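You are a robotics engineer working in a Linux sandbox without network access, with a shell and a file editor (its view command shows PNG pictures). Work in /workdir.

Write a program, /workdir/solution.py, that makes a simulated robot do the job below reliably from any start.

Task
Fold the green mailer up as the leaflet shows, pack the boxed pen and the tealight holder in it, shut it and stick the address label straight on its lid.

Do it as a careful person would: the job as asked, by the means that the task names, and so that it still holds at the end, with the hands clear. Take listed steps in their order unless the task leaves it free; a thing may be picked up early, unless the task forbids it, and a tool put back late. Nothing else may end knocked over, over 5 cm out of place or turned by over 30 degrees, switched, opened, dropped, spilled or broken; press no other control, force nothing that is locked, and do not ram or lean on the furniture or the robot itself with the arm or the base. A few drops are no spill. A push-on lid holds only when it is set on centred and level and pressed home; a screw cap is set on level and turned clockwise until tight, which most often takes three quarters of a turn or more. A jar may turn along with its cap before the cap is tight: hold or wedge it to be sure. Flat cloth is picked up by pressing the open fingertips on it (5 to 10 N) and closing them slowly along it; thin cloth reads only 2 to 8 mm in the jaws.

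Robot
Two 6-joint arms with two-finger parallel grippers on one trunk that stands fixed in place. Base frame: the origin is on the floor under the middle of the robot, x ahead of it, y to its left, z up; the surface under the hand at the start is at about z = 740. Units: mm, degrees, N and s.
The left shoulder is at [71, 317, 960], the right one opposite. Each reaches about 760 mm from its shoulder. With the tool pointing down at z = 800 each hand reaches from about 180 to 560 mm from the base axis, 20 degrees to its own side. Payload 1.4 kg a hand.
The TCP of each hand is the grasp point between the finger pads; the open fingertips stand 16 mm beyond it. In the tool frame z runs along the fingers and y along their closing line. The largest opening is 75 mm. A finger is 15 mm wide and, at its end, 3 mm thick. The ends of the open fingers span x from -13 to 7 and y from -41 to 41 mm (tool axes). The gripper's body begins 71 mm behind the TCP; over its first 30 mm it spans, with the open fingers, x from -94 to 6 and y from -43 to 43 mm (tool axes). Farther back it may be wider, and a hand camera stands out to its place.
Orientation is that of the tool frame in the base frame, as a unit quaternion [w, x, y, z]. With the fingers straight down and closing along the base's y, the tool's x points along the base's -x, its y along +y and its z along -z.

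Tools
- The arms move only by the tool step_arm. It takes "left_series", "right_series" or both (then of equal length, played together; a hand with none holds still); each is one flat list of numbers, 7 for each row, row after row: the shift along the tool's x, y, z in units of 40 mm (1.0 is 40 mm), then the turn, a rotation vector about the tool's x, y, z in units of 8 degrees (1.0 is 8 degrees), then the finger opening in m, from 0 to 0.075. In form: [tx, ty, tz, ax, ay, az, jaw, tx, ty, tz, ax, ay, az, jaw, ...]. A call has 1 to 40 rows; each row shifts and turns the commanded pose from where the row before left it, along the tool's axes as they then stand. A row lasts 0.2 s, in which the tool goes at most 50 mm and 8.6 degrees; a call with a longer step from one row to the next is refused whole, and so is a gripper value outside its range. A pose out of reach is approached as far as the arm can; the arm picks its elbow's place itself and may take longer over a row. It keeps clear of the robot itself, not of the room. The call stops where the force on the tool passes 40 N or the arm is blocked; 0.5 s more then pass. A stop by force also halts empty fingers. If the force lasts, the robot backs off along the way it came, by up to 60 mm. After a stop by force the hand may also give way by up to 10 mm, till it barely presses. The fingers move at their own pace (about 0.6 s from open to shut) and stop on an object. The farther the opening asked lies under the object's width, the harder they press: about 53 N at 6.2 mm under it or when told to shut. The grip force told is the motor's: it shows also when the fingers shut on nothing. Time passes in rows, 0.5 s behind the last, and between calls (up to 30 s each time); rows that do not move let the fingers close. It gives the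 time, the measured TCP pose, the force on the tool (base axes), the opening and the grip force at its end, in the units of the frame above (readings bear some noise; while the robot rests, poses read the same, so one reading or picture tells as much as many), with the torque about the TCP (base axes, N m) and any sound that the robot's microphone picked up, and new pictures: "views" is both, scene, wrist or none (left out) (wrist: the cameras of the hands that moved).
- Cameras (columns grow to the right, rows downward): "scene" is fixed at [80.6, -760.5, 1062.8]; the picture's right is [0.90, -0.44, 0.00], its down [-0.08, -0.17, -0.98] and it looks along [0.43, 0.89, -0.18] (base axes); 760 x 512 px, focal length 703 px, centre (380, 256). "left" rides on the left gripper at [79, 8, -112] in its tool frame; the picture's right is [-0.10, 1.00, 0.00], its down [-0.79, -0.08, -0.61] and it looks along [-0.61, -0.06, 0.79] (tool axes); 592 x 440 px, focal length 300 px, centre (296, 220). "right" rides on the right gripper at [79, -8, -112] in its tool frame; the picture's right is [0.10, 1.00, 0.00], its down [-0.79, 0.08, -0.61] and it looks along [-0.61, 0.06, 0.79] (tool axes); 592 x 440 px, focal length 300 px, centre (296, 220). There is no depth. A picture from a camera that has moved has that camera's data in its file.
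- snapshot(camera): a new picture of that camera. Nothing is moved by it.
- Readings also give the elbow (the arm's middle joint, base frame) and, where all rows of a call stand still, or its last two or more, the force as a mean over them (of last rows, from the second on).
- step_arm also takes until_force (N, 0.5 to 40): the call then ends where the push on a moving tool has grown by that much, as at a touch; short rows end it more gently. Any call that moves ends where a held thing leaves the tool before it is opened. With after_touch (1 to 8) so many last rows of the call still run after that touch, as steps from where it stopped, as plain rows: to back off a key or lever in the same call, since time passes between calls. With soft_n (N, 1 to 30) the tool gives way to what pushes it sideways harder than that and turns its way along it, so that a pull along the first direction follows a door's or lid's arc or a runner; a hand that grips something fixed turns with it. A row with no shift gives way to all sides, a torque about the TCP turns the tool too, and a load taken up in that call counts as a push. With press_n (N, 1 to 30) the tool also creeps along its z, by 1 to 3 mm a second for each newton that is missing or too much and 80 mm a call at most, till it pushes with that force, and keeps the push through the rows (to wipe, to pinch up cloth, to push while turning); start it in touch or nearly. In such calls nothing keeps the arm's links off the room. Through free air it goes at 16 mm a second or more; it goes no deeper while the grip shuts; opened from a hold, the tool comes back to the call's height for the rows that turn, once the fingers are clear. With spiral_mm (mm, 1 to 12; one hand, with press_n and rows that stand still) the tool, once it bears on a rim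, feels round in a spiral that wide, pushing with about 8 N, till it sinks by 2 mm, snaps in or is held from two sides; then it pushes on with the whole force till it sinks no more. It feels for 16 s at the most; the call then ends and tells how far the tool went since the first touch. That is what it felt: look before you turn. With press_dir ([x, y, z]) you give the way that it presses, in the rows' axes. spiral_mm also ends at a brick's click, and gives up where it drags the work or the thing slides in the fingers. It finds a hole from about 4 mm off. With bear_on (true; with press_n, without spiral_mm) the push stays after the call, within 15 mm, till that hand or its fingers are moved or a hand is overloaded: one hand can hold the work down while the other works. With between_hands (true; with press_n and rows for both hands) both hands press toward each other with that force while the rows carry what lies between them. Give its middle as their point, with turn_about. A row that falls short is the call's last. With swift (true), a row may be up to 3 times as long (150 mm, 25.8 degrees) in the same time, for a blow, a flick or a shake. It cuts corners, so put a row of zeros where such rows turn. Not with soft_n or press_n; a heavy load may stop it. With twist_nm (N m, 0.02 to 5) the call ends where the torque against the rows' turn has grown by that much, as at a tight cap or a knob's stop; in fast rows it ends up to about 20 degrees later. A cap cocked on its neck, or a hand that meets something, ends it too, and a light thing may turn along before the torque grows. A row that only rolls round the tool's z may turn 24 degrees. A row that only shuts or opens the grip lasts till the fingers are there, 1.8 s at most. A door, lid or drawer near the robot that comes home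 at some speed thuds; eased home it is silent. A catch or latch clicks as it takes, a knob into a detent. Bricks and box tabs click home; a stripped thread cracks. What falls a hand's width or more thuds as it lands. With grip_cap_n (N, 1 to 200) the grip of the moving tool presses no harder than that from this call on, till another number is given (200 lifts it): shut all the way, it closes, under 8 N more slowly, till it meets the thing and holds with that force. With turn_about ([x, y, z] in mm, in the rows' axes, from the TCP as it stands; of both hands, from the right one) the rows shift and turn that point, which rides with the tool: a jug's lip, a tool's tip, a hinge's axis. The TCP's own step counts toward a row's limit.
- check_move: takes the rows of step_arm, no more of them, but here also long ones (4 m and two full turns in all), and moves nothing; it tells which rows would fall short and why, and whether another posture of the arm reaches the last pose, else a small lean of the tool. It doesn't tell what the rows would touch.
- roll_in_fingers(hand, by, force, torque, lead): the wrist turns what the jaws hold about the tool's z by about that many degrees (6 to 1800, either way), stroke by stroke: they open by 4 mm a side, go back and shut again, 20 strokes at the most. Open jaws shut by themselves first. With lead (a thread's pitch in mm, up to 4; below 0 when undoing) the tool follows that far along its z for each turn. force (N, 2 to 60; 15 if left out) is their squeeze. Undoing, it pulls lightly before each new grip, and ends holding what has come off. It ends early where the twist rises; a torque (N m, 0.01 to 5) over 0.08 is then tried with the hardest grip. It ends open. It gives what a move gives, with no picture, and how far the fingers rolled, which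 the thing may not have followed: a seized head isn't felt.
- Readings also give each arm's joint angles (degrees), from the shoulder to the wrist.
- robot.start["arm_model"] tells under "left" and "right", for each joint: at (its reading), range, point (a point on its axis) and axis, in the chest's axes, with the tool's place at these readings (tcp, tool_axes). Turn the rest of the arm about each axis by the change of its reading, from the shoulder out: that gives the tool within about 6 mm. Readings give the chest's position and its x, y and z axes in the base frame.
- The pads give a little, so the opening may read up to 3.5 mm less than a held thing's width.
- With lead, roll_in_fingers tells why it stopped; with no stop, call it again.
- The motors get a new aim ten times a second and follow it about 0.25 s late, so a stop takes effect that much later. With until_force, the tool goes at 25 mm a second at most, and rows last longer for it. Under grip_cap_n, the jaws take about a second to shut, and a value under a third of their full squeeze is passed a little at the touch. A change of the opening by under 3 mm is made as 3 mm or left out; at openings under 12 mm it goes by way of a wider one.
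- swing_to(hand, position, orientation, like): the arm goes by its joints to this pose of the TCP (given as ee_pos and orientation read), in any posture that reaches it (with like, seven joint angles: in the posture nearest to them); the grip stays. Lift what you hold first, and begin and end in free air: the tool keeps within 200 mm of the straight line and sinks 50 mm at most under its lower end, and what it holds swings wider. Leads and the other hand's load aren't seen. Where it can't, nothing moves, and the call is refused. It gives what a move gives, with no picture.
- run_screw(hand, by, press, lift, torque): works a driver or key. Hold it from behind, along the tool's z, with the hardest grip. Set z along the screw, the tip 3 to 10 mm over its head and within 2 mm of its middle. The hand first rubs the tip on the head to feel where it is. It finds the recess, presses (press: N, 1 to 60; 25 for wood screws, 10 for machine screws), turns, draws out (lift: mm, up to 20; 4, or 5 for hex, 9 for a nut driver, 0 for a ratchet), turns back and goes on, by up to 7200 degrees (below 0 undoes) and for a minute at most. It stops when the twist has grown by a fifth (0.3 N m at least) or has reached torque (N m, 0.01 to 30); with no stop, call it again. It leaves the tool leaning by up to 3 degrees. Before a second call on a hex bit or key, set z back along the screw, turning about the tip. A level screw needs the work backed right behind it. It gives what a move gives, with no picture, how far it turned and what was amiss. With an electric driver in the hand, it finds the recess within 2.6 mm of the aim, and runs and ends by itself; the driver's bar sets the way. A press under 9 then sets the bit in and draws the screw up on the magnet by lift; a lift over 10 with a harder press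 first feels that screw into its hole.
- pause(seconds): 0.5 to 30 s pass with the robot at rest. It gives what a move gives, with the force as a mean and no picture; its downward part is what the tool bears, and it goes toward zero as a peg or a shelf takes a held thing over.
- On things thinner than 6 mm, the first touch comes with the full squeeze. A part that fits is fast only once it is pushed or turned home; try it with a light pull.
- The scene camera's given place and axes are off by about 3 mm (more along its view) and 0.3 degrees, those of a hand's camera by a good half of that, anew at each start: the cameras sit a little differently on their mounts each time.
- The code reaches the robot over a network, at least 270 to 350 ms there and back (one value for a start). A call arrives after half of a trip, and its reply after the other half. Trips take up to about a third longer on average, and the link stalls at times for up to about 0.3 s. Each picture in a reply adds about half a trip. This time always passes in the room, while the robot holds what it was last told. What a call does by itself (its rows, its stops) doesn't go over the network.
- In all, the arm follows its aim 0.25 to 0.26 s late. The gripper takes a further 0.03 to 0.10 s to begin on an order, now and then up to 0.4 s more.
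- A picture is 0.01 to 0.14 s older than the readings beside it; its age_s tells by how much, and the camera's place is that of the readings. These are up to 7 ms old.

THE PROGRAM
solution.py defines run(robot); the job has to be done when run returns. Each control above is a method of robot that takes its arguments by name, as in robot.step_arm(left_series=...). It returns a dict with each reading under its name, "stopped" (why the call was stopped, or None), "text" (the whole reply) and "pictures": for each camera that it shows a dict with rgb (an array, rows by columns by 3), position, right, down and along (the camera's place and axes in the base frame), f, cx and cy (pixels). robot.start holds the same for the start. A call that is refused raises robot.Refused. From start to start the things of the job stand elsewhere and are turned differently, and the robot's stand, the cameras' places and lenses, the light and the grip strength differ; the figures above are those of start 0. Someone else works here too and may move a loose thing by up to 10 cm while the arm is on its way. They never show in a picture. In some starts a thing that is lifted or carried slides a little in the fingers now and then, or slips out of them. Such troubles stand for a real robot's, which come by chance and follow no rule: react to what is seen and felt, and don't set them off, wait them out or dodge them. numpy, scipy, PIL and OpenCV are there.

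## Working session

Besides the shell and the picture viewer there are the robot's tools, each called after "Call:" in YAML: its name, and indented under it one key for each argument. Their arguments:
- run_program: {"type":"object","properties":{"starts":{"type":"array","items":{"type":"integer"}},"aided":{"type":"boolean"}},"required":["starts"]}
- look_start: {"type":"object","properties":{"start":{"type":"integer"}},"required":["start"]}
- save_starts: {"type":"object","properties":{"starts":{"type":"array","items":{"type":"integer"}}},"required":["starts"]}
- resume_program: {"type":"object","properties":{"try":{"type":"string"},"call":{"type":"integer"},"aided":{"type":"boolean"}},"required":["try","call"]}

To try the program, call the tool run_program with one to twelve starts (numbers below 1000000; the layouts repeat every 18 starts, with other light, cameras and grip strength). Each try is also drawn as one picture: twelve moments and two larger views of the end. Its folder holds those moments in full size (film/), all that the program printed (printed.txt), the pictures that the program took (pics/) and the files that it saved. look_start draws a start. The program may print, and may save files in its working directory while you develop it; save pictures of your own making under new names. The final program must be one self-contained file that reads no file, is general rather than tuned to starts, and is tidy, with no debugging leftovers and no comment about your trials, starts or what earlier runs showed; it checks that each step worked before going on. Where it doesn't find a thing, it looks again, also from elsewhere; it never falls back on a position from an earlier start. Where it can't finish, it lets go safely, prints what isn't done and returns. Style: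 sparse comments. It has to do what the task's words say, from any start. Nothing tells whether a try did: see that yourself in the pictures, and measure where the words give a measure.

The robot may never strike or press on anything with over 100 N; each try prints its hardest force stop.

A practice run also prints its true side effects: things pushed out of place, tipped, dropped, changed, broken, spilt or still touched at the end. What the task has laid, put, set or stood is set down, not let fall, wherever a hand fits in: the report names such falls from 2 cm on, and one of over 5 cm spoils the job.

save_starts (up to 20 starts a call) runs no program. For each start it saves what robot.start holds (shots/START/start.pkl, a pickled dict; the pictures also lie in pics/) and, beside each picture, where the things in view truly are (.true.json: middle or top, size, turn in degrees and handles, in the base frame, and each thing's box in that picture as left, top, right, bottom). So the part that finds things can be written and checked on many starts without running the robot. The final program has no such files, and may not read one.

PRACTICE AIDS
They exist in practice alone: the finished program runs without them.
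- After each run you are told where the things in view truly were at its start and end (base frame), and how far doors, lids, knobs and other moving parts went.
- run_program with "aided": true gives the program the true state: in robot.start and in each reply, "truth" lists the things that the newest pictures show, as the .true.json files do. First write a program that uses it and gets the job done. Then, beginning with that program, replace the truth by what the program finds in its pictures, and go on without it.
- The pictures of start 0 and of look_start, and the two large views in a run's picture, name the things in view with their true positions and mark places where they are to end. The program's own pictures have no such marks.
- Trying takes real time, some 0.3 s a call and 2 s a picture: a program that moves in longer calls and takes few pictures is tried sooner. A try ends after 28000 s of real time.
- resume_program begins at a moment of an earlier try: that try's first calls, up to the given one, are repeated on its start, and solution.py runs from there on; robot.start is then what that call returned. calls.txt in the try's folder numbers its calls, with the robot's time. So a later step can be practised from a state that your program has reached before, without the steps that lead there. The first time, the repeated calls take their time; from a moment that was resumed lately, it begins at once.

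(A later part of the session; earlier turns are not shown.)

```bash
cd /workdir && cat src/45_plan.py src/50_look.py src/60_walls.py
```

```text
# ---------------------------------------------------------------- where to work

PLACES = grid(np.arange(280, 521, 20), np.arange(-220, 221, 20), np.arange(-150, 1, 7.5))
NEARBY = grid(*[np.arange(-14, 15, 7)] * 2, np.arange(-5, 6, 2.5))
BASE_CORNERS = grid([-HALF_U, HALF_U], [-HALF_V, HALF_V], [0], [0])


class Scene:
    """A moment of the work: stops of the worker and its helper, and the folds as if the worker were the right hand.
    With a share under 1, the mailer is only so far on its way to the place."""

    def __init__(self, work=(), helper=(), share=1.0, **folds):
        self.work, self.helper, self.share, self.frames = work, helper, share, shaped(**folds)

    def hands(self, side):
        return [(hand, [(mirrored(hand, T), jaw, push) for T, jaw, push in stops])
                for hand, stops in ((side, self.work), (OTHER[side], self.helper)) if len(stops)]

    def reach(self, rig, side, M):
        return sum(want(16, 5, np.min([solve_arm(hand, M @ T)[1] for T, _, _ in stops], 0)) for hand, stops in self.hands(side))

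    def footing(self, rig, side, M):
        rim = on_panels(self.frames, RIM[:, :3], RIM_PANEL)[::5] * vec(OUT[side], 1, 1)
        tips = [(*apply(T, TIP), 12) for _, stops in self.hands(side) for T, _, _ in stops if apply(T, TIP)[2] < 5]
        borne = moved(M, np.vstack([BASE_CORNERS] + tips))
        return (want(4, 4, rig.desk.distance(moved(M, np.c_[rim, np.zeros(len(rim))])).min(-1))
                + want(0, 6, (borne[..., 0] - borne[..., 3]).min(-1) - rig.desk.edge))

    def things(self, rig, side, M):
        def room(hand, T, jaw, push):
            # The command for a push downward lies lower and nearer to the robot, and has to keep off its plinth too.
            balls, toward = joined(arm_parts(hand, T, jaw)[:-1]), (arm_base(hand) - T[:, None, :3, 3]) * vec(1, 1, 0)
            beyond = push[2] * (1.8 * UP - 2.2 * toward / np.linalg.norm(toward, axis=-1, keepdims=True))
            return np.minimum(rig.desk.distance(balls), block_distance(PLINTH, balls[..., :3] + beyond) - balls[..., 3]).min(-1)

        return sum(want(10, 5, np.min([room(hand, M @ T, jaw, push) for T, jaw, push in stops], 0))
                   for hand, stops in self.hands(side))

    def arms(self, rig, side, M):
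        arms = [[arm_parts(hand, M @ T, jaw) for T, jaw, _ in stops] for hand, stops in self.hands(side)]
        links = [moved(np.linalg.inv(M), joined(parts[6:])) * vec(OUT[side], 1, 1, 1) for arm in arms for parts in arm]
        cost = want(2, 6, card_distance(self.frames, joined(links)).min(-1)) if links else 0.0
        if len(arms) == 2:
            cost += want(28, 7, np.min([np.minimum(between(joined(a[6:]), joined(b[2:])), between(joined(a[2:]), joined(b[6:])))
                                        for a in arms[0] for b in arms[1]], 0))
        return cost


def off_by(place, goal):
    return np.linalg.norm((place - goal) * vec(1, 1, 3), axis=-1)


def want(need, scale, got):
    return np.exp(np.minimum((need - got) / scale, 12))


def on_the_way(stops=(), by_helper=False, **folds):
    return [Scene(*(((), stops) if by_helper else (stops, ())), share, **folds) for share in (0.3, 0.6, 1.0)]


def best_place(rig, side, scenes, origin=None):
    """How cramped these scenes are with the mailer at the best place for them, and that place."""
    origin = rig.track.place if origin is None else origin

    def best(places):
        cost = off_by(places, origin) / 150 + 1.5 * (off_by(places, origin) > 0)
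        for test, count in ((Scene.reach, 2000), (Scene.footing, 800), (Scene.things, 200), (Scene.arms, 2)):
            for scene in scenes:
                cost = cost + test(scene, rig, side, lying(origin + scene.share * (places - origin)))
            keep = np.argsort(cost)[:count]
            places, cost = places[keep], cost[keep]
        return cost[0], places

    cost, places = best(np.vstack([origin, *(place + NEARBY for place in best(PLACES)[1])]))
    return cost, places[0]
# ---------------------------------------------------------------- looking

CLOSE_UPS = ((0, 0, 0), (-25, 20, -85), (-20, -25, 85), (10, 25, 50), (-40, 0, 0), (5, -30, -50), (-30, 0, 60), (-30, 0, -60))
OVERVIEWS = ((330, 120, 5, -70), (430, 90, 15, 0), (380, 330, 5, 85), (330, 420, 5, 30), (380, 330, 5, -85))


def see(rig, folds=None, slid=2.0, cameras=()):
    """Brings the mailer's place up to date, and the folds that should now have these angles."""
    views, prior = rig.snap(*cameras), rig.track
    folds = {name: angle for name, angle in (folds or {}).items() if not prior.fixed[FOLDS.index(name)]}
    before = {name: prior.angle(name) for name in folds}
    prior.loosen(slid, slid / 2, 1.0)
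    for name, angle in folds.items():
        prior.expect(name, angle, 8)
    best = prior.after(views)
    if best.share < 0.7:
        elsewhere = prior.searched(views, 120, 35)
        other = elsewhere.after(views)
        if other.score > best.score + 10 and other.share > 0.5:
            prior, best = elsewhere, other
    for name, angle in folds.items():
        angle = best.scan(views, name, np.arange(min(angle, before[name]) - 20, max(angle, before[name]) + 21, 6))
        if abs(angle - best.angle(name)) > 7:
            refolded = copy.deepcopy(prior)
            refolded.expect(name, angle, 5)
            other = refolded.after(views)
            if other.score > best.score + 5:
                prior, best = refolded, other
    rig.track = best
    return best.share > 0.35


def survey(rig):
    """Finds the flat blank, learns from it where hands and cameras truly are, and maps the desk."""
    views = rig.views()
    rig.track.x[PLACE] = 390, 0, -80
    rig.track = rig.track.searched([view for view in views if view.name == 'scene'], 240, 100)
    for view in views:
        rig.track = rig.track.after([view])

    def look_from(side, T, first=False):
        rig.travel(side, T, views='wrist')
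        views.extend(rig.views())
        if first:
            rig.track.mount[side] = camera_mount(views[-1], rig.track.mount[side], rig.gap(side))
        rig.track = rig.track.after(views[-1:])
        return rig.track.share > 0.4

    rig.park('right', 'left')
    for side in SIDE:
        x, y, _ = apply(rig.track.M, (-30 * SIDE[side], 20, 0))
        point, taken = vec(np.clip(x, 370, 440), SIDE[side] * max(SIDE[side] * y, 10), DESK), 0
        for pitch, roll, spin in CLOSE_UPS:
            R = natural(side, point, -pitch)[:3, :3] @ DOWN @ rx(roll) @ rz(spin) @ DOWN
            T = touch(point, R) @ pose((0, 0, -115))
            if taken < 6 and joints_for(side, T, rig.track.error(side))[1] > 4 and rig.room(side, T, 75) > 30:
                taken += look_from(side, T, not taken)
        if taken < 3:
            raise Failed('the blank was not found')
        for x, y, lean, spin in OVERVIEWS:
            look_from(side, natural(side, vec(x, y * SIDE[side], 965), lean, spin))
        look_from(side, PARK[side])
    views.append(rig.snap('scene')[-1])
    for view in views:
        view.T = rig.track.camera(view)
    rig.desk = Desk(views, rig.track.M)
    rig.places = stock(views, rig.desk)


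def approach(hand, stop, **options):
    """Goes to the first stop of a way and looks; follows if the mailer is not where it was."""
    for _ in range(3):
        before = hand.rig.track.place.copy()
        hand.travel(stop, views='both', **options)
        see(hand.rig)
        if off_by(hand.rig.track.place, before) < 14:
            return
    raise Failed('the mailer does not keep its place')


def drag(rig, place, spots, height):
    """Slides the mailer to a place under a fingertip of each hand."""
    for _ in range(6):
        start = rig.track.place.copy()
        if off_by(start, place) < 18:
            return
        goal = start + (place - start) / (1 + abs(place[2] - start[2]) // 50)
        options = {side: [] for side in SIDE}
        for side, spot, (lean, inward) in itertools.product(SIDE, spots, ((18, 0), (28, 20), (18, -40))):
            T = np.array([natural(side, apply(M, (*spot, height + 1)), lean, 0, inward)
                          for M in lying(np.linspace(start, goal, 9))])
            balls = joined(arm_parts(side, T[::2], 0)[2:])
            cost = (want(14, 5, solve_arm(side, T)[1].min()) + want(15, 5, T[:, 0, 3].min() - rig.desk.edge)
                    + want(12, 5, rig.desk.distance(balls).min()) - (SIDE[side] * T[:, 1, 3]).mean() / 150)
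            options[side].append((cost, T, balls))
        pairs = itertools.product(*(sorted(options[side], key=lambda option: option[0])[:12] for side in SIDE))
        pair = min(pairs, key=lambda p: p[0][0] + p[1][0] + want(30, 7, between(p[0][2], p[1][2]).min()))
        ways = {}
        for side, (_, T, _) in zip(SIDE, pair):
            pulls = [4.5 * step / max(np.linalg.norm(step), 1) for step in np.diff(T[:, :3, 3], axis=0)]
            ways[side] = ([(shifted(T[0], UP * 5), 0, FREE), (T[0], 0, FREE), (T[0], 0, -5 * UP)]
                          + [(P, 0, pull - 5 * UP) for P, pull in zip(T[1:], pulls)]
                          + [(T[-1], 0, -5 * UP), (T[-1], 0, FREE), (shifted(T[-1], UP * 40), 0, FREE)])
            rig.travel(side, shifted(T[0], UP * 35), 0, views='both')
            see(rig)
        if off_by(rig.track.place, start) < 20:
            for part, views in ((slice(0, 3), None), (slice(3, -3), None), (slice(-3, None), 'both')):
                rig.play({side: rig.line(side, ways[side][part], 10) for side in SIDE}, views=views)
            rig.track.x[PLACE] = goal
            see(rig, slid=12)
# ---------------------------------------------------------------- the back and the front wall

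WALLS = {'back': 1, 'front': -1}


def pinch(u, v, slant, camera):
    """A hand that has a panel of the flat blank between its fingers; it comes from the right, slanting to the base."""
    z = -vec(cosd(slant), np.sign(v) * sind(slant), 0)
    x = camera * vec(-sind(slant), np.sign(v) * cosd(slant), 0)
    return touch((u, v, CARD / 2), np.c_[x, np.cross(z, x), z])


EAR_PINCH = {'back': pinch(128, 105, 27, -1), 'front': pinch(128, -105, 38, 1)}
WALL_PINCH = pinch(86, 100, 41, 1)
# Angle of the wall, angle of the ear that leads it, push downward, share of the way to the next place.
TURNS = {'back': [(0, 40, 3, 0), (30, 35, 4, .2), (60, 28, 5, .5), (80, 10, 6, .7), (92, -3, 7, .8), (105, -25, 9, .9),
                  (125, -38, 13, 1), (140, -42, 15, 1), (150, -44, 17, 1)],
         'front': [(0, 40, 3, 0), (30, 26, 4, .2), (60, 20, 5, .5), (80, 8, 6, .7), (92, -3, 7, .8), (105, -10, 9, .9),
                   (130, -12, 13, 1)]}
BACK_AGAIN = [(125, -34, 5), (105, -22, 2), (92, -16, 1), (75, -16, 0)]
FLATTEN = [(145, 3, -16), (153, 3, -18), (160, 2, -19), (166, 2, -21), (171, 1, -23), (176, 0, -25)]
FLAT_SPOTS = np.vstack([grid([-150, -90, 90, 150], [-40, 0]), grid([-70, 70], [-100])])


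def by_ear(wall, angle, ear, down=0.0):
    return folded(f'right_{wall}_ear', **{wall: angle, f'right_{wall}_ear': ear}) @ EAR_PINCH[wall], 0, -down * UP


def press_way(wall):
    R = stance(-90, 20, -15) if wall == 'back' else stance(-90, 25, -5)
    return [(touch((55, 86 * WALLS[wall], z), R), 0, -down * UP) for z, down in ((35, 0), (8, 0), (4, 0), (4, 14))]


def pry_way(wall, force=7.0):
    """A pad pushes on the ear's edge and takes it up by friction: hover, way in, way up, way out."""
    def at(u, z, push=FREE, a=0):
        return touch((u, 86 * WALLS[wall], z), stance(-104, 9 - 0.3 * a, -4), 5, -25), 50, push

    def arc(a, radius, push):
        return at(EAR_U + radius * cosd(a), 1 + radius * sind(a), -push * vec(cosd(a), 0, sind(a)), a)

    way_in = [at(158, 6), at(158, 0, (0, 0, -3)), at(158, 0, (0, 0, -4)), at(148, 0, (2 - force, 0, -3.5)),
              at(148, 0, (-1 - force, 0, -2.5))]
    return at(165, 30), way_in, [arc(a, 53, force) for a in range(0, 51, 5)], [arc(50, 54, 0), arc(50, 62, 0), at(165, 30)]


def scoop_way(wall):
    """The lower finger goes under the raised ear and lifts it."""
    R, (u, v, _) = by_ear(wall, 0, 40)[0][:3, :3], apply(EAR_PINCH[wall], TIP)
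    ear = f'right_{wall}_ear'
    points = [(170, v, 22), (158, v, 7), (143, v, 6.5)]
    points += [apply(folded(ear, **{ear: a}), (r, v, 0)) for a, r in ((22, 142), (32, 139), (40, 135), (41, u))]
    pushes = [FREE] * 3 + [(0, 0, 1), (-1, 0, 1), (-2, 0, 1), (-2, 0, 0)]
    return [(touch(point, R, 0, -15), 30, push) for point, push in zip(points, pushes)]


def on_front(angle, gap=3.0, push=FREE):
    return touch(apply(folded('front', front=angle), (30, -HALF_V - 57, CARD / 2 - gap)), stance(-90, 20, -15)), 0, push


def by_wall(angle, down=0.0):
    return folded('back', back=angle) @ WALL_PINCH, 0, -down * UP


def taking_wall(angle):
    return [backed(by_wall(angle), 55, 45), backed(by_wall(angle), 0, 45), by_wall(angle)]


def lift_scenes(wall):
    hover, way_in, way_up, _ = pry_way(wall)
    back = 75 * (wall == 'front')
    return [Scene([hover, way_in[1], way_up[-1]], press_way(wall)[-1:], back=back),
            Scene(scoop_way(wall)[::2], press_way(wall)[-1:], back=back)]


def turn_scenes(wall):
    scenes = [Scene([by_ear(wall, a, ear)], share=share, **{'back': 72, wall: a}) for a, ear, _, share in TURNS[wall][1:]]
    if wall == 'back':
        return scenes + [Scene([by_ear(wall, a, ear)], back=a) for a, ear, _ in BACK_AGAIN[1::2]]
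    return scenes + [Scene([by_ear(wall, 130, -12), backed(by_ear(wall, 130, -12), 70, 35)],
                           [on_front(127, 35), on_front(176, 3, -25 * UP), on_front(145, 3, -16 * UP), raised(on_front(95, 12), 25, 0)], back=70, front=130)]


def plan_wall(rig, wall, carry=(), carrier=None):
    """The hand for a wall, the place where it takes the ear, and the place where the wall is turned over."""
    options = []
    for side in SIDE:
        scenes = lift_scenes(wall) + on_the_way(carry, side != carrier, back=72 * (wall == 'front'))
        cost, start = best_place(rig, side, scenes)
        scenes = turn_scenes(wall)
        if wall == 'front':
            scenes.append(Scene(taking_wall(64), back=64, front=86))
        more, end = best_place(rig, side, scenes, start)
        options.append((cost + more, side, start, end))
    return min(options)[1:]


def take_ear(hand, wall):
    rig, helper, ear = hand.rig, hand.other, f'{hand.side}_{wall}_ear'
    approach(helper, press_way(wall)[0])
    helper.move(press_way(wall)[1:], 7)
    rig.holder = helper.side
    for force in (7, 7, 9, 6, 10):
        if rig.track.angle(ear) > 8:
            break
        hover, way_in, way_up, way_out = pry_way(wall, force)
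        approach(hand, hover)
        hand.move(way_in, 5)
        hand.move(way_up)
        hand.move(way_out, views='both')
        see(rig, {ear: 12})
    way = scoop_way(wall)
    approach(hand, way[0])
    hand.move(way[1:2], 8)
    rig.settle(hand.side)
    hand.move(way[2:3], 5)
    hand.move(way[3:], 6)
    hand.move([by_ear(wall, 0, 40)] * 3, 6)
    rig.track.expect(ear, 40, 2)
    rig.holder = None
    helper.move(press_way(wall)[2::-1])
    rig.park(helper.side)
    hand.check_hold('ear')


def turn_wall(hand, wall, goal):
    start, table = hand.rig.track.place.copy(), TURNS[wall][1:]
    for rows in (table[:2], table[2:4], table[4:]):
        hand.move([by_ear(wall, *row[:3]) for row in rows], 8, [start + row[3] * (goal - start) for row in rows])
        hand.rig.track.expect(wall, rows[-1][0] - 4, 5)
        hand.check_hold('ear')


def carry(hand, goal, lift=0.0):
    """Takes the mailer along in the hand that holds it."""
    rig = hand.rig
    rig.holder = None
    for _ in range(3):
        if off_by(rig.track.place, goal) < 15:
            return
        places = np.linspace(rig.track.place, goal, 5)[[0, 0, 1, 2, 3, 4, 4]]
        poses = lying(places) @ inv(rig.track.M) @ rig.aim(hand.side)
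        rig.move(hand.side, [(shifted(T, UP * lift * (0 < k < 6)), 0, FREE) for k, T in enumerate(poses)], 10, views='both')
        rig.track.x[PLACE] = goal
        see(rig, slid=15)


def raise_back(rig):
    side, start, end = plan_wall(rig, 'back')
    drag(rig, start, np.vstack([FLAT_SPOTS, grid([-70, 70], [100, 170])]), CARD)
    hand = Hand(rig, side)
    take_ear(hand, 'back')
    turn_wall(hand, 'back', end)
    hand.move([by_ear('back', *row) for row in BACK_AGAIN], 8, views='both')
    see(rig, {'back': 74, f'{side}_back_ear': -17, f'{OTHER[side]}_back_ear': -4, f'{side}_wing': 0}, 15)
    held = by_ear('back', *BACK_AGAIN[-1])
    carry(hand, plan_wall(rig, 'front', [held, backed(held, 45, 30)], side)[1])
    rig.let_go(side, 30, 45, views='both')
    see(rig, {'back': 69, f'{side}_back_ear': -13}, 6)
    if rig.track.angle('back') < 58:
        raise Failed('the back wall did not stay up')


def raise_front(rig):
    side, start, end = plan_wall(rig, 'front')
    drag(rig, start, FLAT_SPOTS, CARD)
    hand, helper = Hand(rig, side), Hand(rig, OTHER[side])
    take_ear(hand, 'front')
    turn_wall(hand, 'front', end)
    see(rig, {'front': 127, f'{side}_front_ear': -7, 'back': 66}, 10, ('scene', helper.side))
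    approach(helper, on_front(rig.track.angle('front'), 35))
    a = rig.track.angle('front')
    helper.move([on_front(a, 8), on_front(a, 3, (0, 1, -4)), on_front(a + 3, 3, (0, 3, -13))], 8)
    rig.let_go(side, 35, 70)
    helper.press([on_front(a, 3, (0, v, z)) for a, v, z in FLATTEN], 29)
    helper.move([on_front(160, 3, (0, 1, -12)), on_front(140, 3, (0, 2, -8)), on_front(120, 3, (0, 2, -3)), on_front(104),
                 raised(on_front(95, 12), 25, 0)], views='both')
    see(rig, {'front': 86, 'left_front_ear': -21, 'right_front_ear': -21, 'back': 66}, 14, (side,))
    if rig.track.angle('front') < 72:
        raise Failed('the front wall did not stay up')
```

```bash
cd /workdir && cat src/65_sides.py src/70_pack.py src/90_run.py exp/dev.py
```

```text
# ---------------------------------------------------------------- the side walls

# Angle of the outer wall, of the inner wall to it, lean of the tool outward and to the front, jaw, push outward and upward.
ROLL = [(0, 0, 36, 22, 8, 0, 0), (15, 8, 36, 24, 12, -.7, 1), (30, 15, 38, 28, 20, -1, 1), (45, 18, 40, 32, 30, -1.5, .5),
        (60, 22, 38, 36, 42, -2, 0), (75, 32, 33, 39, 58, -2, -.7), (86, 52, 28, 42, 72, -2.3, -2), (90, 78, 22, 42, 72, -3, -3.5),
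        (90, 100, 18, 42, 66, -3.5, -5.5), (90, 120, 13, 42, 52, -3, -5.5), (90, 140, 8, 42, 39, -2, -4.5)]
OUTER_FACE = 99.6
LATCHED = {'outer': 89.7, 'top': 80, 'inner': 99, 'front_ear': 89.5, 'back_ear': 89.5}


def latched(*sides):
    return {'front': 88.5, 'back': 88.5, **{f'{side}_{name}': a for side in sides for name, a in LATCHED.items()}}


OPEN_BOX = latched('left', 'right')


def ear_way(wall, standing, rest):
    """A closed finger sweeps an ear round its upright crease: hover, way in, the stroke, way out."""
    ear, s = f'right_{wall}_ear', WALLS[wall]

    def at(a, gap=4.0, force=0.0, away=FREE):
        F = folded(ear, **{wall: standing, ear: a})
        back, = ramp(a, [(0, 0), (90, -10), (160, -22)] if wall == 'back' else [(0, -12), (90, -3), (160, 16)])
        point = apply(F, (EAR_U + 42, s * (HALF_V + 19), -gap)) + away
        return touch(point, stance(-170, 36, back)), 0, F[:3, 2] * force

    stroke = [at(a, 4, 0.088 * np.clip(a - rest, 0, 0.4 * (a - min(rest, 0)) + 9))
              for a in (rest, *range(15, 151, 15), 158) if a >= rest]
    return at(rest, 16, 0, vec(25, 0, 60)), at(rest, 16), stroke, [at(120), at(95), at(70), at(60, 12, 0, vec(35, 0, 60))]


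def nudge_way():
    """A closed finger pushes the front wall upright again."""
    def at(a, up=0.0, force=0.0):
        F = folded('front', front=a)
        return touch(apply(F, (70, -HALF_V - 56, -4)) + up * UP, stance(-170, 36, -16)), 0, F[:3, 2] * force

    return [at(66, 35), at(68), at(80), at(90, 0, 1.5), at(98, 0, 3), at(98, 0, 3), at(86), at(72), at(70, 35)]


def rolling(k, out=0.0, up=0.0):
    """The leading finger lies on the inner wall and rolls it over; the other one comes to back the outer wall."""
    outer, inner, lean, front, jaw, *push = ROLL[k]
    point = vec(HALF_U + out, 20, CARD / 2 + up)
    for length, a in ((69.1, outer), (6.6, outer + inner / 2), (48, outer + inner), (-2.8, outer + inner + 90)):
        point += length * vec(cosd(a), 0, sind(a))
    return touch(point, ry(lean) @ stance(-90, 0, -front), 0, jaw / 2 + 1.5), jaw, (push[0], 0, push[1])


def clamping(gap, lean, jaw, up=0.0, deep=52.0):
    """The fingers astride the double wall, leaning inward so that only their tips press on it."""
    point = vec(OUTER_FACE, 20, 70) + deep * vec(sind(lean), 0, -cosd(lean)) - gap / 2 * vec(cosd(lean), 0, sind(lean))
    return touch(point, ry(-lean) @ stance(-90, 0, -42)), jaw, up * UP


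def astride(down=0.0, jaw=0.0):
    return touch((95, -26, 45), stance(-90, 0, -32)), jaw, -down * UP


def take_side(hand):
    approach(hand, raised(astride(), 45, 35))
    hand.move([astride(0, 35)])
    hand.move([astride()] * 3, views='both')
    see(hand.rig, slid=4)
    hand.check_hold('side wall', 4)


def tilted(stop):
    return pose(UP * 15, ry(6)) @ stop[0], 0, FREE


def side_scenes(held, to_the_end, **folds):
    scenes = []
    for wall in WALLS:
        hover, _, stroke, _ = ear_way(wall, 86, -10)
        scenes.append(Scene([hover, stroke[0], stroke[5], stroke[-1]], [held], **folds))
    return scenes + [Scene([rolling(0, 34, 25), rolling(0, 0, 18), rolling(3)], [tilted(held), held], **folds),
                     Scene([rolling(6), rolling(10)], [held], **folds),
                     Scene([clamping(12, 7, 12, -32), raised(clamping(9, 0, 9), 68, 30)], [held] * to_the_end, **folds)]


def push_ears(hand):
    rig = hand.rig
    for wall in WALLS:
        ear = f'{hand.side}_{wall}_ear'
        for _ in range(3):
            if rig.track.angle(ear) > 66:
                break
            approach(hand, ear_way(wall, rig.track.angle(wall), rig.track.angle(ear))[0])
            _, way_in, stroke, way_out = ear_way(wall, rig.track.angle(wall), rig.track.angle(ear))
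            hand.move([way_in])
            hand.move(stroke)
            hand.move(way_out, 16, views='both')
            see(rig, {ear: 84, wall: 84}, 3)


def roll_side(hand, held, loose, upright):
    """The helper tilts the mailer so that a finger gets under the flap; held, loose and upright are its stops."""
    rig, helper = hand.rig, hand.other
    approach(hand, rolling(0, 34, 25))
    rig.holder = None
    helper.move([loose, tilted(loose)])
    hand.move([rolling(0, 34, 18), rolling(0, 0, 18)], 10)
    helper.move([loose, held], views='both')
    rig.holder = helper.side
    see(rig, {f'{hand.side}_outer': 5}, 4)
    for rows in ((1, 2), (3, 4), (5, 6), (7, 8), (9, 10)):
        hand.move([rolling(k) for k in rows])
        if rows[-1] == 6:
            helper.move([upright])


def latch(hand):
    """Squeezes the foot of the double wall and drags the inner wall down till its tabs drop into their slots."""
    rig = hand.rig
    rig.holder, clicks = None, rig.clicks
    hand.move([clamping(34, 3, 34, 0, 46), clamping(24, 7, 24, 2), clamping(15, 7, 15, 3)] + [clamping(15, 7, 12, 3)] * 2, 5)
    for lean, jaw, down in ((7, 12, 20), (5, 12, 30), (3, 12, 32), (1, 12, 32), (8, 11, 20), (5, 11, 33), (2, 11, 34), (-1, 11, 34)):
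        if rig.clicks == clicks:
            hand.move([clamping(12, lean, jaw, -down)] * 2)
    hand.move([clamping(12, 2, 12, -8), clamping(12, 0, 14)], views='both')
    if rig.clicks == clicks:
        raise Failed(f'the tabs of the {hand.side} wall did not click home')
    rig.track.fix(latched(hand.side))
    see(rig, slid=3)


def first_side(rig):
    folds, options = {'front': 86, 'back': 85}, []
    for side in SIDE:
        taking = Scene((), taking_wall(rig.track.angle('back')), 0, back=64, front=86)
        scenes = side_scenes(by_wall(85, 10), True, **folds) + on_the_way([by_wall(80)], True, **folds)
        scenes += [taking, Scene(nudge_way()[:5:2], [by_wall(85)], **folds),
                   Scene([astride(), raised(astride(), 45, 35)], **latched('right'))]
        options.append((*best_place(rig, side, scenes), side))
    _, place, side = min(options, key=lambda option: option[0])
    hand, helper = Hand(rig, side), Hand(rig, OTHER[side])
    rig.park(side)
    approach(helper, taking_wall(rig.track.angle('back'))[0])
    way = taking_wall(rig.track.angle('back'))
    helper.move(way[:2], 10)
    helper.move(way[2:] * 3)
    helper.check_hold('back wall')
    helper.move([by_wall(85, 10), by_wall(80)], 8, views='both')
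    see(rig, {'back': 78, f'{helper.side}_back_ear': 0}, 5)
    carry(helper, place, 3)
    helper.move([by_wall(85, 10)], views='both')
    rig.holder = helper.side
    see(rig, {'back': 84}, 4)
    push_ears(hand)
    hand.travel(nudge_way()[0])
    hand.move(nudge_way()[1:], 8)
    rig.track.expect('front', 87, 3)
    roll_side(hand, by_wall(82, 12), by_wall(80), by_wall(90, 12))
    latch(hand)
    rig.let_go(helper.side, 35, 55)
    rig.let_go(side, 30, up=68)


def second_side(rig):
    helper = Hand(rig, max(SIDE, key=lambda side: rig.track.angle(side + '_inner')))
    hand, folds = helper.other, latched('left')
    rig.park(hand.side)
    take_side(helper)
    scenes = side_scenes(astride(12), False, **folds) + on_the_way([astride(10), raised(astride(), 45, 30)], True, **folds)
    carry(helper, best_place(rig, hand.side, scenes)[1], 3)
    helper.move([astride(10)])
    rig.holder = helper.side
    push_ears(hand)
    roll_side(hand, astride(12), astride(), astride(12))
    rig.let_go(helper.side, 30, up=45)
    rig.park(helper.side)
    latch(hand)
    rig.let_go(hand.side, 30, up=68)


def relocate(rig, options):
    """Takes the open box to the best place for one of these (side, scenes); tells the side."""
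    plans, stops = [], [astride(), raised(astride(), 45, 35)]
    for (side, scenes), carrier in itertools.product(options, SIDE):
        way = on_the_way(stops, carrier != side, **OPEN_BOX)
        plans.append((*best_place(rig, side, scenes + way + [Scene(way[0].work, way[0].helper, 0, **OPEN_BOX)]), side, carrier))
    _, goal, side, carrier = min(plans, key=lambda plan: plan[0])
    if off_by(rig.track.place, goal) > 15:
        rig.park(OTHER[carrier])
        take_side(Hand(rig, carrier))
        carry(Hand(rig, carrier), goal, 3)
        rig.let_go(carrier, 30, up=45, views='both')
        see(rig, slid=6)
    return side
# ---------------------------------------------------------------- packing

# Width, jaw opening to take it and to leave it, where it is set down along v, and its outline as balls.
GOODS = {PEN: (40, 68, 50, 14, grid([-58, 0, 58], [0], [-4], [22])), TEALIGHT: (56, 75, 68, -18, grid([0], [0], [-4], [29]))}


def over_box(thing, R, z, jaw=0.0, push=FREE):
    return touch((0, GOODS[thing][3], z), R), jaw, push


def shove_way():
    return [(touch((0, v, z), stance(0, 20, back)), 0, FREE)
            for v, z, back in ((10, 45, -13), (-22, 42, -8), (-22, 12, -8), (13, 12, -15), (13, 12, -15), (7, 12, -15), (2, 112, -13))]


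def pack_scenes():
    return [Scene([over_box(thing, R, z) for z in (8, 107)], **OPEN_BOX)
            for thing, R in ((PEN, stance(0, 20, -13)), (TEALIGHT, stance(-90, 0, -22)))]


def plan_grasp(rig, thing, place, foot):
    """The pose in which the left hand takes a thing, and its stance in the box."""
    if thing is PEN:
        pairs = [(rz(place[2] + turn) @ mirrored('left', pose(R=stance(camera, out, back)))[:3, :3], stance(camera, out, -13),
                  abs(back) + abs(out - 20) / 2)
                 for turn in (0, 180) for camera in (0, 180) for out in (-10, 5, 20, 32) for back in (-24, -12, 0, 12, 24)]
    else:
        pairs = [(rz(turn) @ stance(-90, 0, back), stance(-90, 0, back), abs(back + 22) / 2)
                 for turn in range(0, 360, 15) for back in (-12, -22, -34)]

    def merit(pair):
        taking, leaving, oddness = pair
        T = np.array([touch((*place[:2], DESK + foot + z), taking) for z in (4, 70)]
                     + [rig.track.M @ mirrored('left', over_box(thing, leaving, z)[0]) for z in (8, 107)])
        balls = joined(arm_parts('left', T, 60)[2:-1])
        room = min(rig.desk.distance(balls).min(), card_distance(rig.track.frames(), balls).min())
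        return -want(14, 5, solve_arm('left', T)[1].min()) - want(6, 5, room) - oddness / 30

    taking, leaving, _ = max(pairs, key=merit)
    return touch((*place[:2], DESK + foot + 4), taking), leaving


def footing(rig, place):
    """How high a thing at this place stands over the desk."""
    if (np.abs(apply(inv(lying(rig.places[TRAY])), (*place[:2], DESK))[:2]) < (85, 100)).all():
        return TRAY_TOP
    return CARD if in_box(rig, place) else 0.0


def in_box(rig, place):
    return (np.abs(apply(inv(rig.track.M), (*place[:2], DESK))[:2]) < (90, 56)).all()


def spot(rig, thing, views, reach):
    """Looks for a thing round its last place; tells whether it is seen."""
    place = rig.places[thing]
    for reach in (reach, 15):
        place, found = thing.locate(views, rig.desk.wood, level(footing(rig, place) + thing.height), place, reach)
    if found:
        rig.places[thing] = place
    return found


def seek(rig, thing):
    """Looks all over the left arm's part of the desk."""
    views = []
    for x, y, lean, spin in OVERVIEWS:
        rig.travel('left', natural('left', vec(x, y, 1010), lean, spin), 75, views='both')
        views += rig.views()
        if spot(rig, thing, views, 500):
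            return
    raise Failed(f'the {thing.name} was not found')


def pack(rig, thing):
    hand, arm = Hand(rig, 'left'), rig.arms['left']
    width, wide, loose, _, outline = GOODS[thing]
    rig.park('right')
    for _ in range(4):
        before = rig.places[thing]
        T, R = plan_grasp(rig, thing, before, footing(rig, before))
        rig.travel('left', shifted(T, UP * 70), wide, views='wrist')
        if not spot(rig, thing, rig.views(), 130):
            seek(rig, thing)
        elif np.linalg.norm(rig.places[thing][:2] - before[:2]) < 15:
            break
    place = rig.places[thing]
    T = lying(place * vec(1, 1, 0) + UP * ((place[2] - before[2] + 90) % 180 - 90)) @ inv(lying(before * vec(1, 1, 0))) @ T
    rig.move('left', [(shifted(T, UP * 24), wide, FREE)])
    rig.settle('left')
    rig.move('left', [(T, wide, FREE)], 6)
    rig.grip('left', 0, 6, grip_cap_n=22)
    rig.move('left', [(shifted(T, UP * 110), 0, FREE)], 20, watch=True)
    hand.check_hold(thing.name, width - 6)
    arm.load = [moved(inv(T) @ lying(place, T[2, 3]), outline)]
    approach(hand, over_box(thing, R, 107), pace=0.6, watch=True)
    hand.move([over_box(thing, R, 34)], watch=True)
    rig.settle('left')
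    hand.check_hold(thing.name, width - 6)
    hand.move([over_box(thing, R, 10), over_box(thing, R, 8, 0, (0, 0, -3))], 5)
    arm.load, arm.push = [], FREE
    rig.grip('left', loose, grip_cap_n=200)
    if thing is PEN:
        hand.move([over_box(thing, R, 45, loose)])
        hand.move(shove_way()[:3])
        hand.move(shove_way()[3:], 8, views='both')
    else:
        hand.move([over_box(thing, R, 112, loose)], views='both')
    see(rig, slid=3)
    rig.places[thing] = rig.track.place.copy()
    if not spot(rig, thing, [view for view in rig.views() if view.name == 'left'], 60):
        raise Failed(f'the {thing.name} is not in the box')
# ---------------------------------------------------------------- the job


def pack_pen(rig):
    relocate(rig, [('left', pack_scenes() + shut_scenes())])
    pack(rig, PEN)


STEPS = [('find the things', survey), ('raise the back wall', raise_back), ('raise the front wall', raise_front),
         ('fold the first side wall', first_side), ('fold the second side wall', second_side),
         ('pack the pen', pack_pen), ('pack the tealight holder', lambda rig: pack(rig, TEALIGHT)),
         ('shut the lid', close_lid), ('turn the box', turn_box), ('stick on the label', stick_label),
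         ('clear the hands', lambda rig: rig.park('left', 'right'))]
import pickle,os,time,traceback,glob
np.set_printoptions(precision=1,suppress=True,linewidth=220)
CHEAT=False;STOP=None
SHORT={'front wall':'front','back wall':'back','right outer wall':'right outer','left outer wall':'left outer','right wall top':'right top','left wall top':'left top','right inner wall':'right inner','left inner wall':'left inner','tuck flap':'tuck','left lid wing':'left wing','right lid wing':'right wing'}
ABBR=lambda n:n if '_' not in n else ''.join(w[0] for w in n.split('_')).capitalize()
def log(*a): print(*a,file=open('trace.txt','a'))
def ints(v): return ','.join('%d'%round(x) for x in v)
def where():
    st=[f for f in traceback.extract_stack() if f.name not in('<module>','call','where','move','play','travel','steps','stages','run','<lambda>','see_logged','grip','snap','after','play_logged','plan_logged') and 'solution' in f.filename]
    return '%s:%d'%(st[-1].name,st[-1].lineno) if st else ''
class Spy:
    def __init__(s,robot): s._r=robot;s.start=robot.start;s.n=0;s.ang={};s.things={};s.shown={};s.first={};s.note(robot.start)
    def note(s,r):
        s.last=r
        for t in r.get('truth',[]):
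            if 'mailer' not in t['name'] and 'centre' in t:
                o=s.first.setdefault(t['name'],t['centre'])
                if np.linalg.norm(np.subtract(o,t['centre']))>4 and not any(w in where() for w in ('pack','label','shove')): log('  MOVED',s.n,t['name'],ints(np.subtract(t['centre'],o)));s.first[t['name']]=t['centre']
                if any(w in where() for w in ('pack','label')): s.first[t['name']]=t['centre']
            s.things[t['name']]=t
            if t['name'].startswith('green mailer ') and 'now' in t: s.ang[SHORT.get(t['name'][13:],t['name'][13:]).replace(' ','_')]=t['now']
    def changed(s):
        new={k:v for k,v in s.ang.items() if abs(v-s.shown.get(k,0))>=1.5};s.shown.update(new);return ' '.join('%s=%d'%(ABBR(k),v) for k,v in new.items())
    def __getattr__(s,name):
        f=getattr(s._r,name)
        if name=='Refused': return f
        def call(**k):
            try: r=f(**k)
            except s._r.Refused as e: s.n+=1;log('  ! REFUSED',s.n,where(),str(e)[:200]);raise
            s.n+=1;s.note(r)
            extra=[l for l in r['text'].split('\n') if not any(w in l for w in ('_ee_pos','_orientation','_wrist_','_finger_gap','_grasp_force','_joint angles','_elbow','mean force','chest','joints allow','picture','stopped')) and not l.startswith('t:') and l.strip() and l!='taken']
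            if r.get('stopped'): log('  !',s.n,r['stopped'][:60 if 'held' in r['stopped'] else 130],*([] if 'held thing' in r['stopped'] else ['FL',r['left_wrist_force'],'FR',r['right_wrist_force']]),*extra)
            elif extra: log('  !',s.n,*extra)
            return r
        return call
def true_place(rig):
    m=rig.robot.things['green mailer'];return vec(*m['centre'][:2],m['yaw'])+getattr(rig,'gauge',0)
def rel(rig,name):
    t=rig.robot.things[name];m=rig.robot.things['green mailer']
    return '%s(%s y%d t%d)'%(name.split()[0 if name[0]=='t' else -1][:3],ints(apply(inv(lying(true_place(rig)-rig.gauge)),t['centre'])),wrap(t['yaw']-m['yaw']),t.get('tilt',0))
_play=Rig.play
def play_logged(rig,steps,*a,**k):
    try: _play(rig,steps,*a,**k)
    finally:
        s=rig.robot;Mi=inv(rig.track.M);o=[];w=where()
        if rig.desk:
            for h in steps: o+=[h[0].upper(),'e',ints(apply(Mi@rig.tool(h),TIP)-apply(Mi@rig.aim(h),TIP)),'F',ints(Mi[:3,:3]@rig.reply[h+'_wrist_force']),'g%.0f'%rig.gap(h)]
            m=s.things.get('green mailer')
            if m:
                o+=['dM',ints(true_place(rig)-rig.track.place),*(['tilt',m['tilt']] if m['tilt'] else []),s.changed()]
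                if 'pack' in w: o+=[rel(rig,'boxed pen'),rel(rig,'tealight holder')]
                if 'label' in w: o+=[rel(rig,'address label')]
            log(s.n,w,*o)
Rig.play=play_logged
def thin(reply):
    r={k:v for k,v in reply.items() if k!='truth'};r['pictures']={c:{**p,'rgb':cv2.imencode('.png',p['rgb'])[1]} for c,p in (r.get('pictures') or {}).items()};return r
_see=see
def see_logged(rig,*a,**k):
    s=rig.robot;before=copy.deepcopy(rig.track.__dict__);t0=time.process_time()
    try: return _see(rig,*a,**k)
    finally:
        true=true_place(rig) if 'green mailer' in s.things else None
        pickle.dump(dict(places={k.name:v for k,v in rig.places.items()},track=before,reply=thin(rig.reply),a=a,k=k,true=true,ang=dict(s.ang),n=s.n,where=where(),tilt=s.things.get('green mailer',{}).get('tilt')),open('sees.pkl','ab'))
        if true is not None:
            off={n:(rig.track.angle(n),v) for n,v in s.ang.items() if abs(rig.track.angle(n)-v)>=4};e=rig.track.place-true
            log('   see',where(),'%.1fs'%(time.process_time()-t0),'err',e,*['%s=%.0f/%d'%(ABBR(n),*v) for n,v in off.items()])
            if CHEAT:
                if np.linalg.norm(e*vec(1,1,2))>6: rig.track.x[PLACE]=true;log('   CHEAT place')
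                for n,v in off.items(): rig.track.expect(n,v[1],2)
see=see_logged
_bp=best_place
def plan_logged(rig,side,*a,**k):
    r=_bp(rig,side,*a,**k);log('   plan',where(),side,'%.1f'%r[0],ints(r[1]));return r
best_place=plan_logged
def key(r): return '/workdir/tmp/state/%s_%s_%s.pkl'%(r['t'],r['left_ee_pos'],r['right_ee_pos'])
def nearest(r):
    F=glob.glob('/workdir/tmp/state/*.pkl');me=np.r_[r['t']*5,r['left_ee_pos'],r['right_ee_pos']]
    def d(f):
        a,b,c=os.path.basename(f)[:-4].split('_');return np.linalg.norm(np.r_[float(a)*5,eval(b),eval(c)]-me)
    f=min(F,key=d);log('resume',os.path.basename(f)[:8],'off %.1f'%d(f));return f
THINGS={t.name:t for t in (PEN,TEALIGHT,LABEL,TRAY)}
def stages(robot,steps):
    spy=Spy(robot);rig=Rig(spy);done=[];marks=[]
    if robot.start['t']>0:
        d=pickle.load(open(nearest(robot.start),'rb'));done=d['done'];rig.__dict__.update(d['rig']);spy.n=d['n'];spy.ang={**d['ang'],**spy.ang};spy.things={**d['things'],**spy.things};spy.shown=dict(spy.ang)
        rig.track.__dict__.update(d['track']);rig.places={THINGS[k]:v for k,v in d['places'].items()};rig.desk=Desk.__new__(Desk);rig.desk.__dict__.update(pickle.load(open(rig.deskfile,'rb')))
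        for h in SIDE: rig.arms[h].__dict__.update(d['arms'][h])
    def save(name):
        done.append(name)
        if not hasattr(rig,'deskfile'):
            rig.deskfile='/workdir/tmp/desks/%s.pkl'%ints(rig.track.place*10);pickle.dump({k:v for k,v in rig.desk.__dict__.items() if k!='solid'},open(rig.deskfile,'wb'));log('desk',rig.deskfile,'edge',rig.desk.edge,'place',rig.track.place)
        state=dict(done=done,rig={k:v for k,v in rig.__dict__.items() if k not in('robot','reply','track','arms','desk','places')},places={k.name:v for k,v in rig.places.items()},track=rig.track.__dict__,arms={h:a.__dict__ for h,a in rig.arms.items()},n=spy.n,ang=spy.ang,things=spy.things)
        pickle.dump(state,open(key(rig.reply),'wb'));pickle.dump(state,open('state%d.pkl'%len(done),'wb'))
        log('== %s done: call %d t %.0f'%(name,spy.n,rig.reply['t']));marks.append(str(spy.n))
    try:
        for name,f in steps:
            if name in done: continue
            attempt(rig,f)
            if not done and 'green mailer' in spy.things: rig.gauge=rig.track.place-true_place(rig);rig.gauge[2]=0;log('gauge',rig.gauge)
            save(name)
            if name==STOP: break
    except Exception as e:
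        msg='ERROR in %s @%d %r '%(name,spy.n,e)+' '.join(['%s:%d'%(x.name,x.lineno) for x in traceback.extract_tb(e.__traceback__) if x.name not in('stages','attempt','play_logged','see_logged')][:5]);log(msg);print(msg)
    print('calls',*marks)
if 'attempt' not in globals():
    def attempt(rig,f): f(rig)
def run(robot): stages(robot,STEPS)
```

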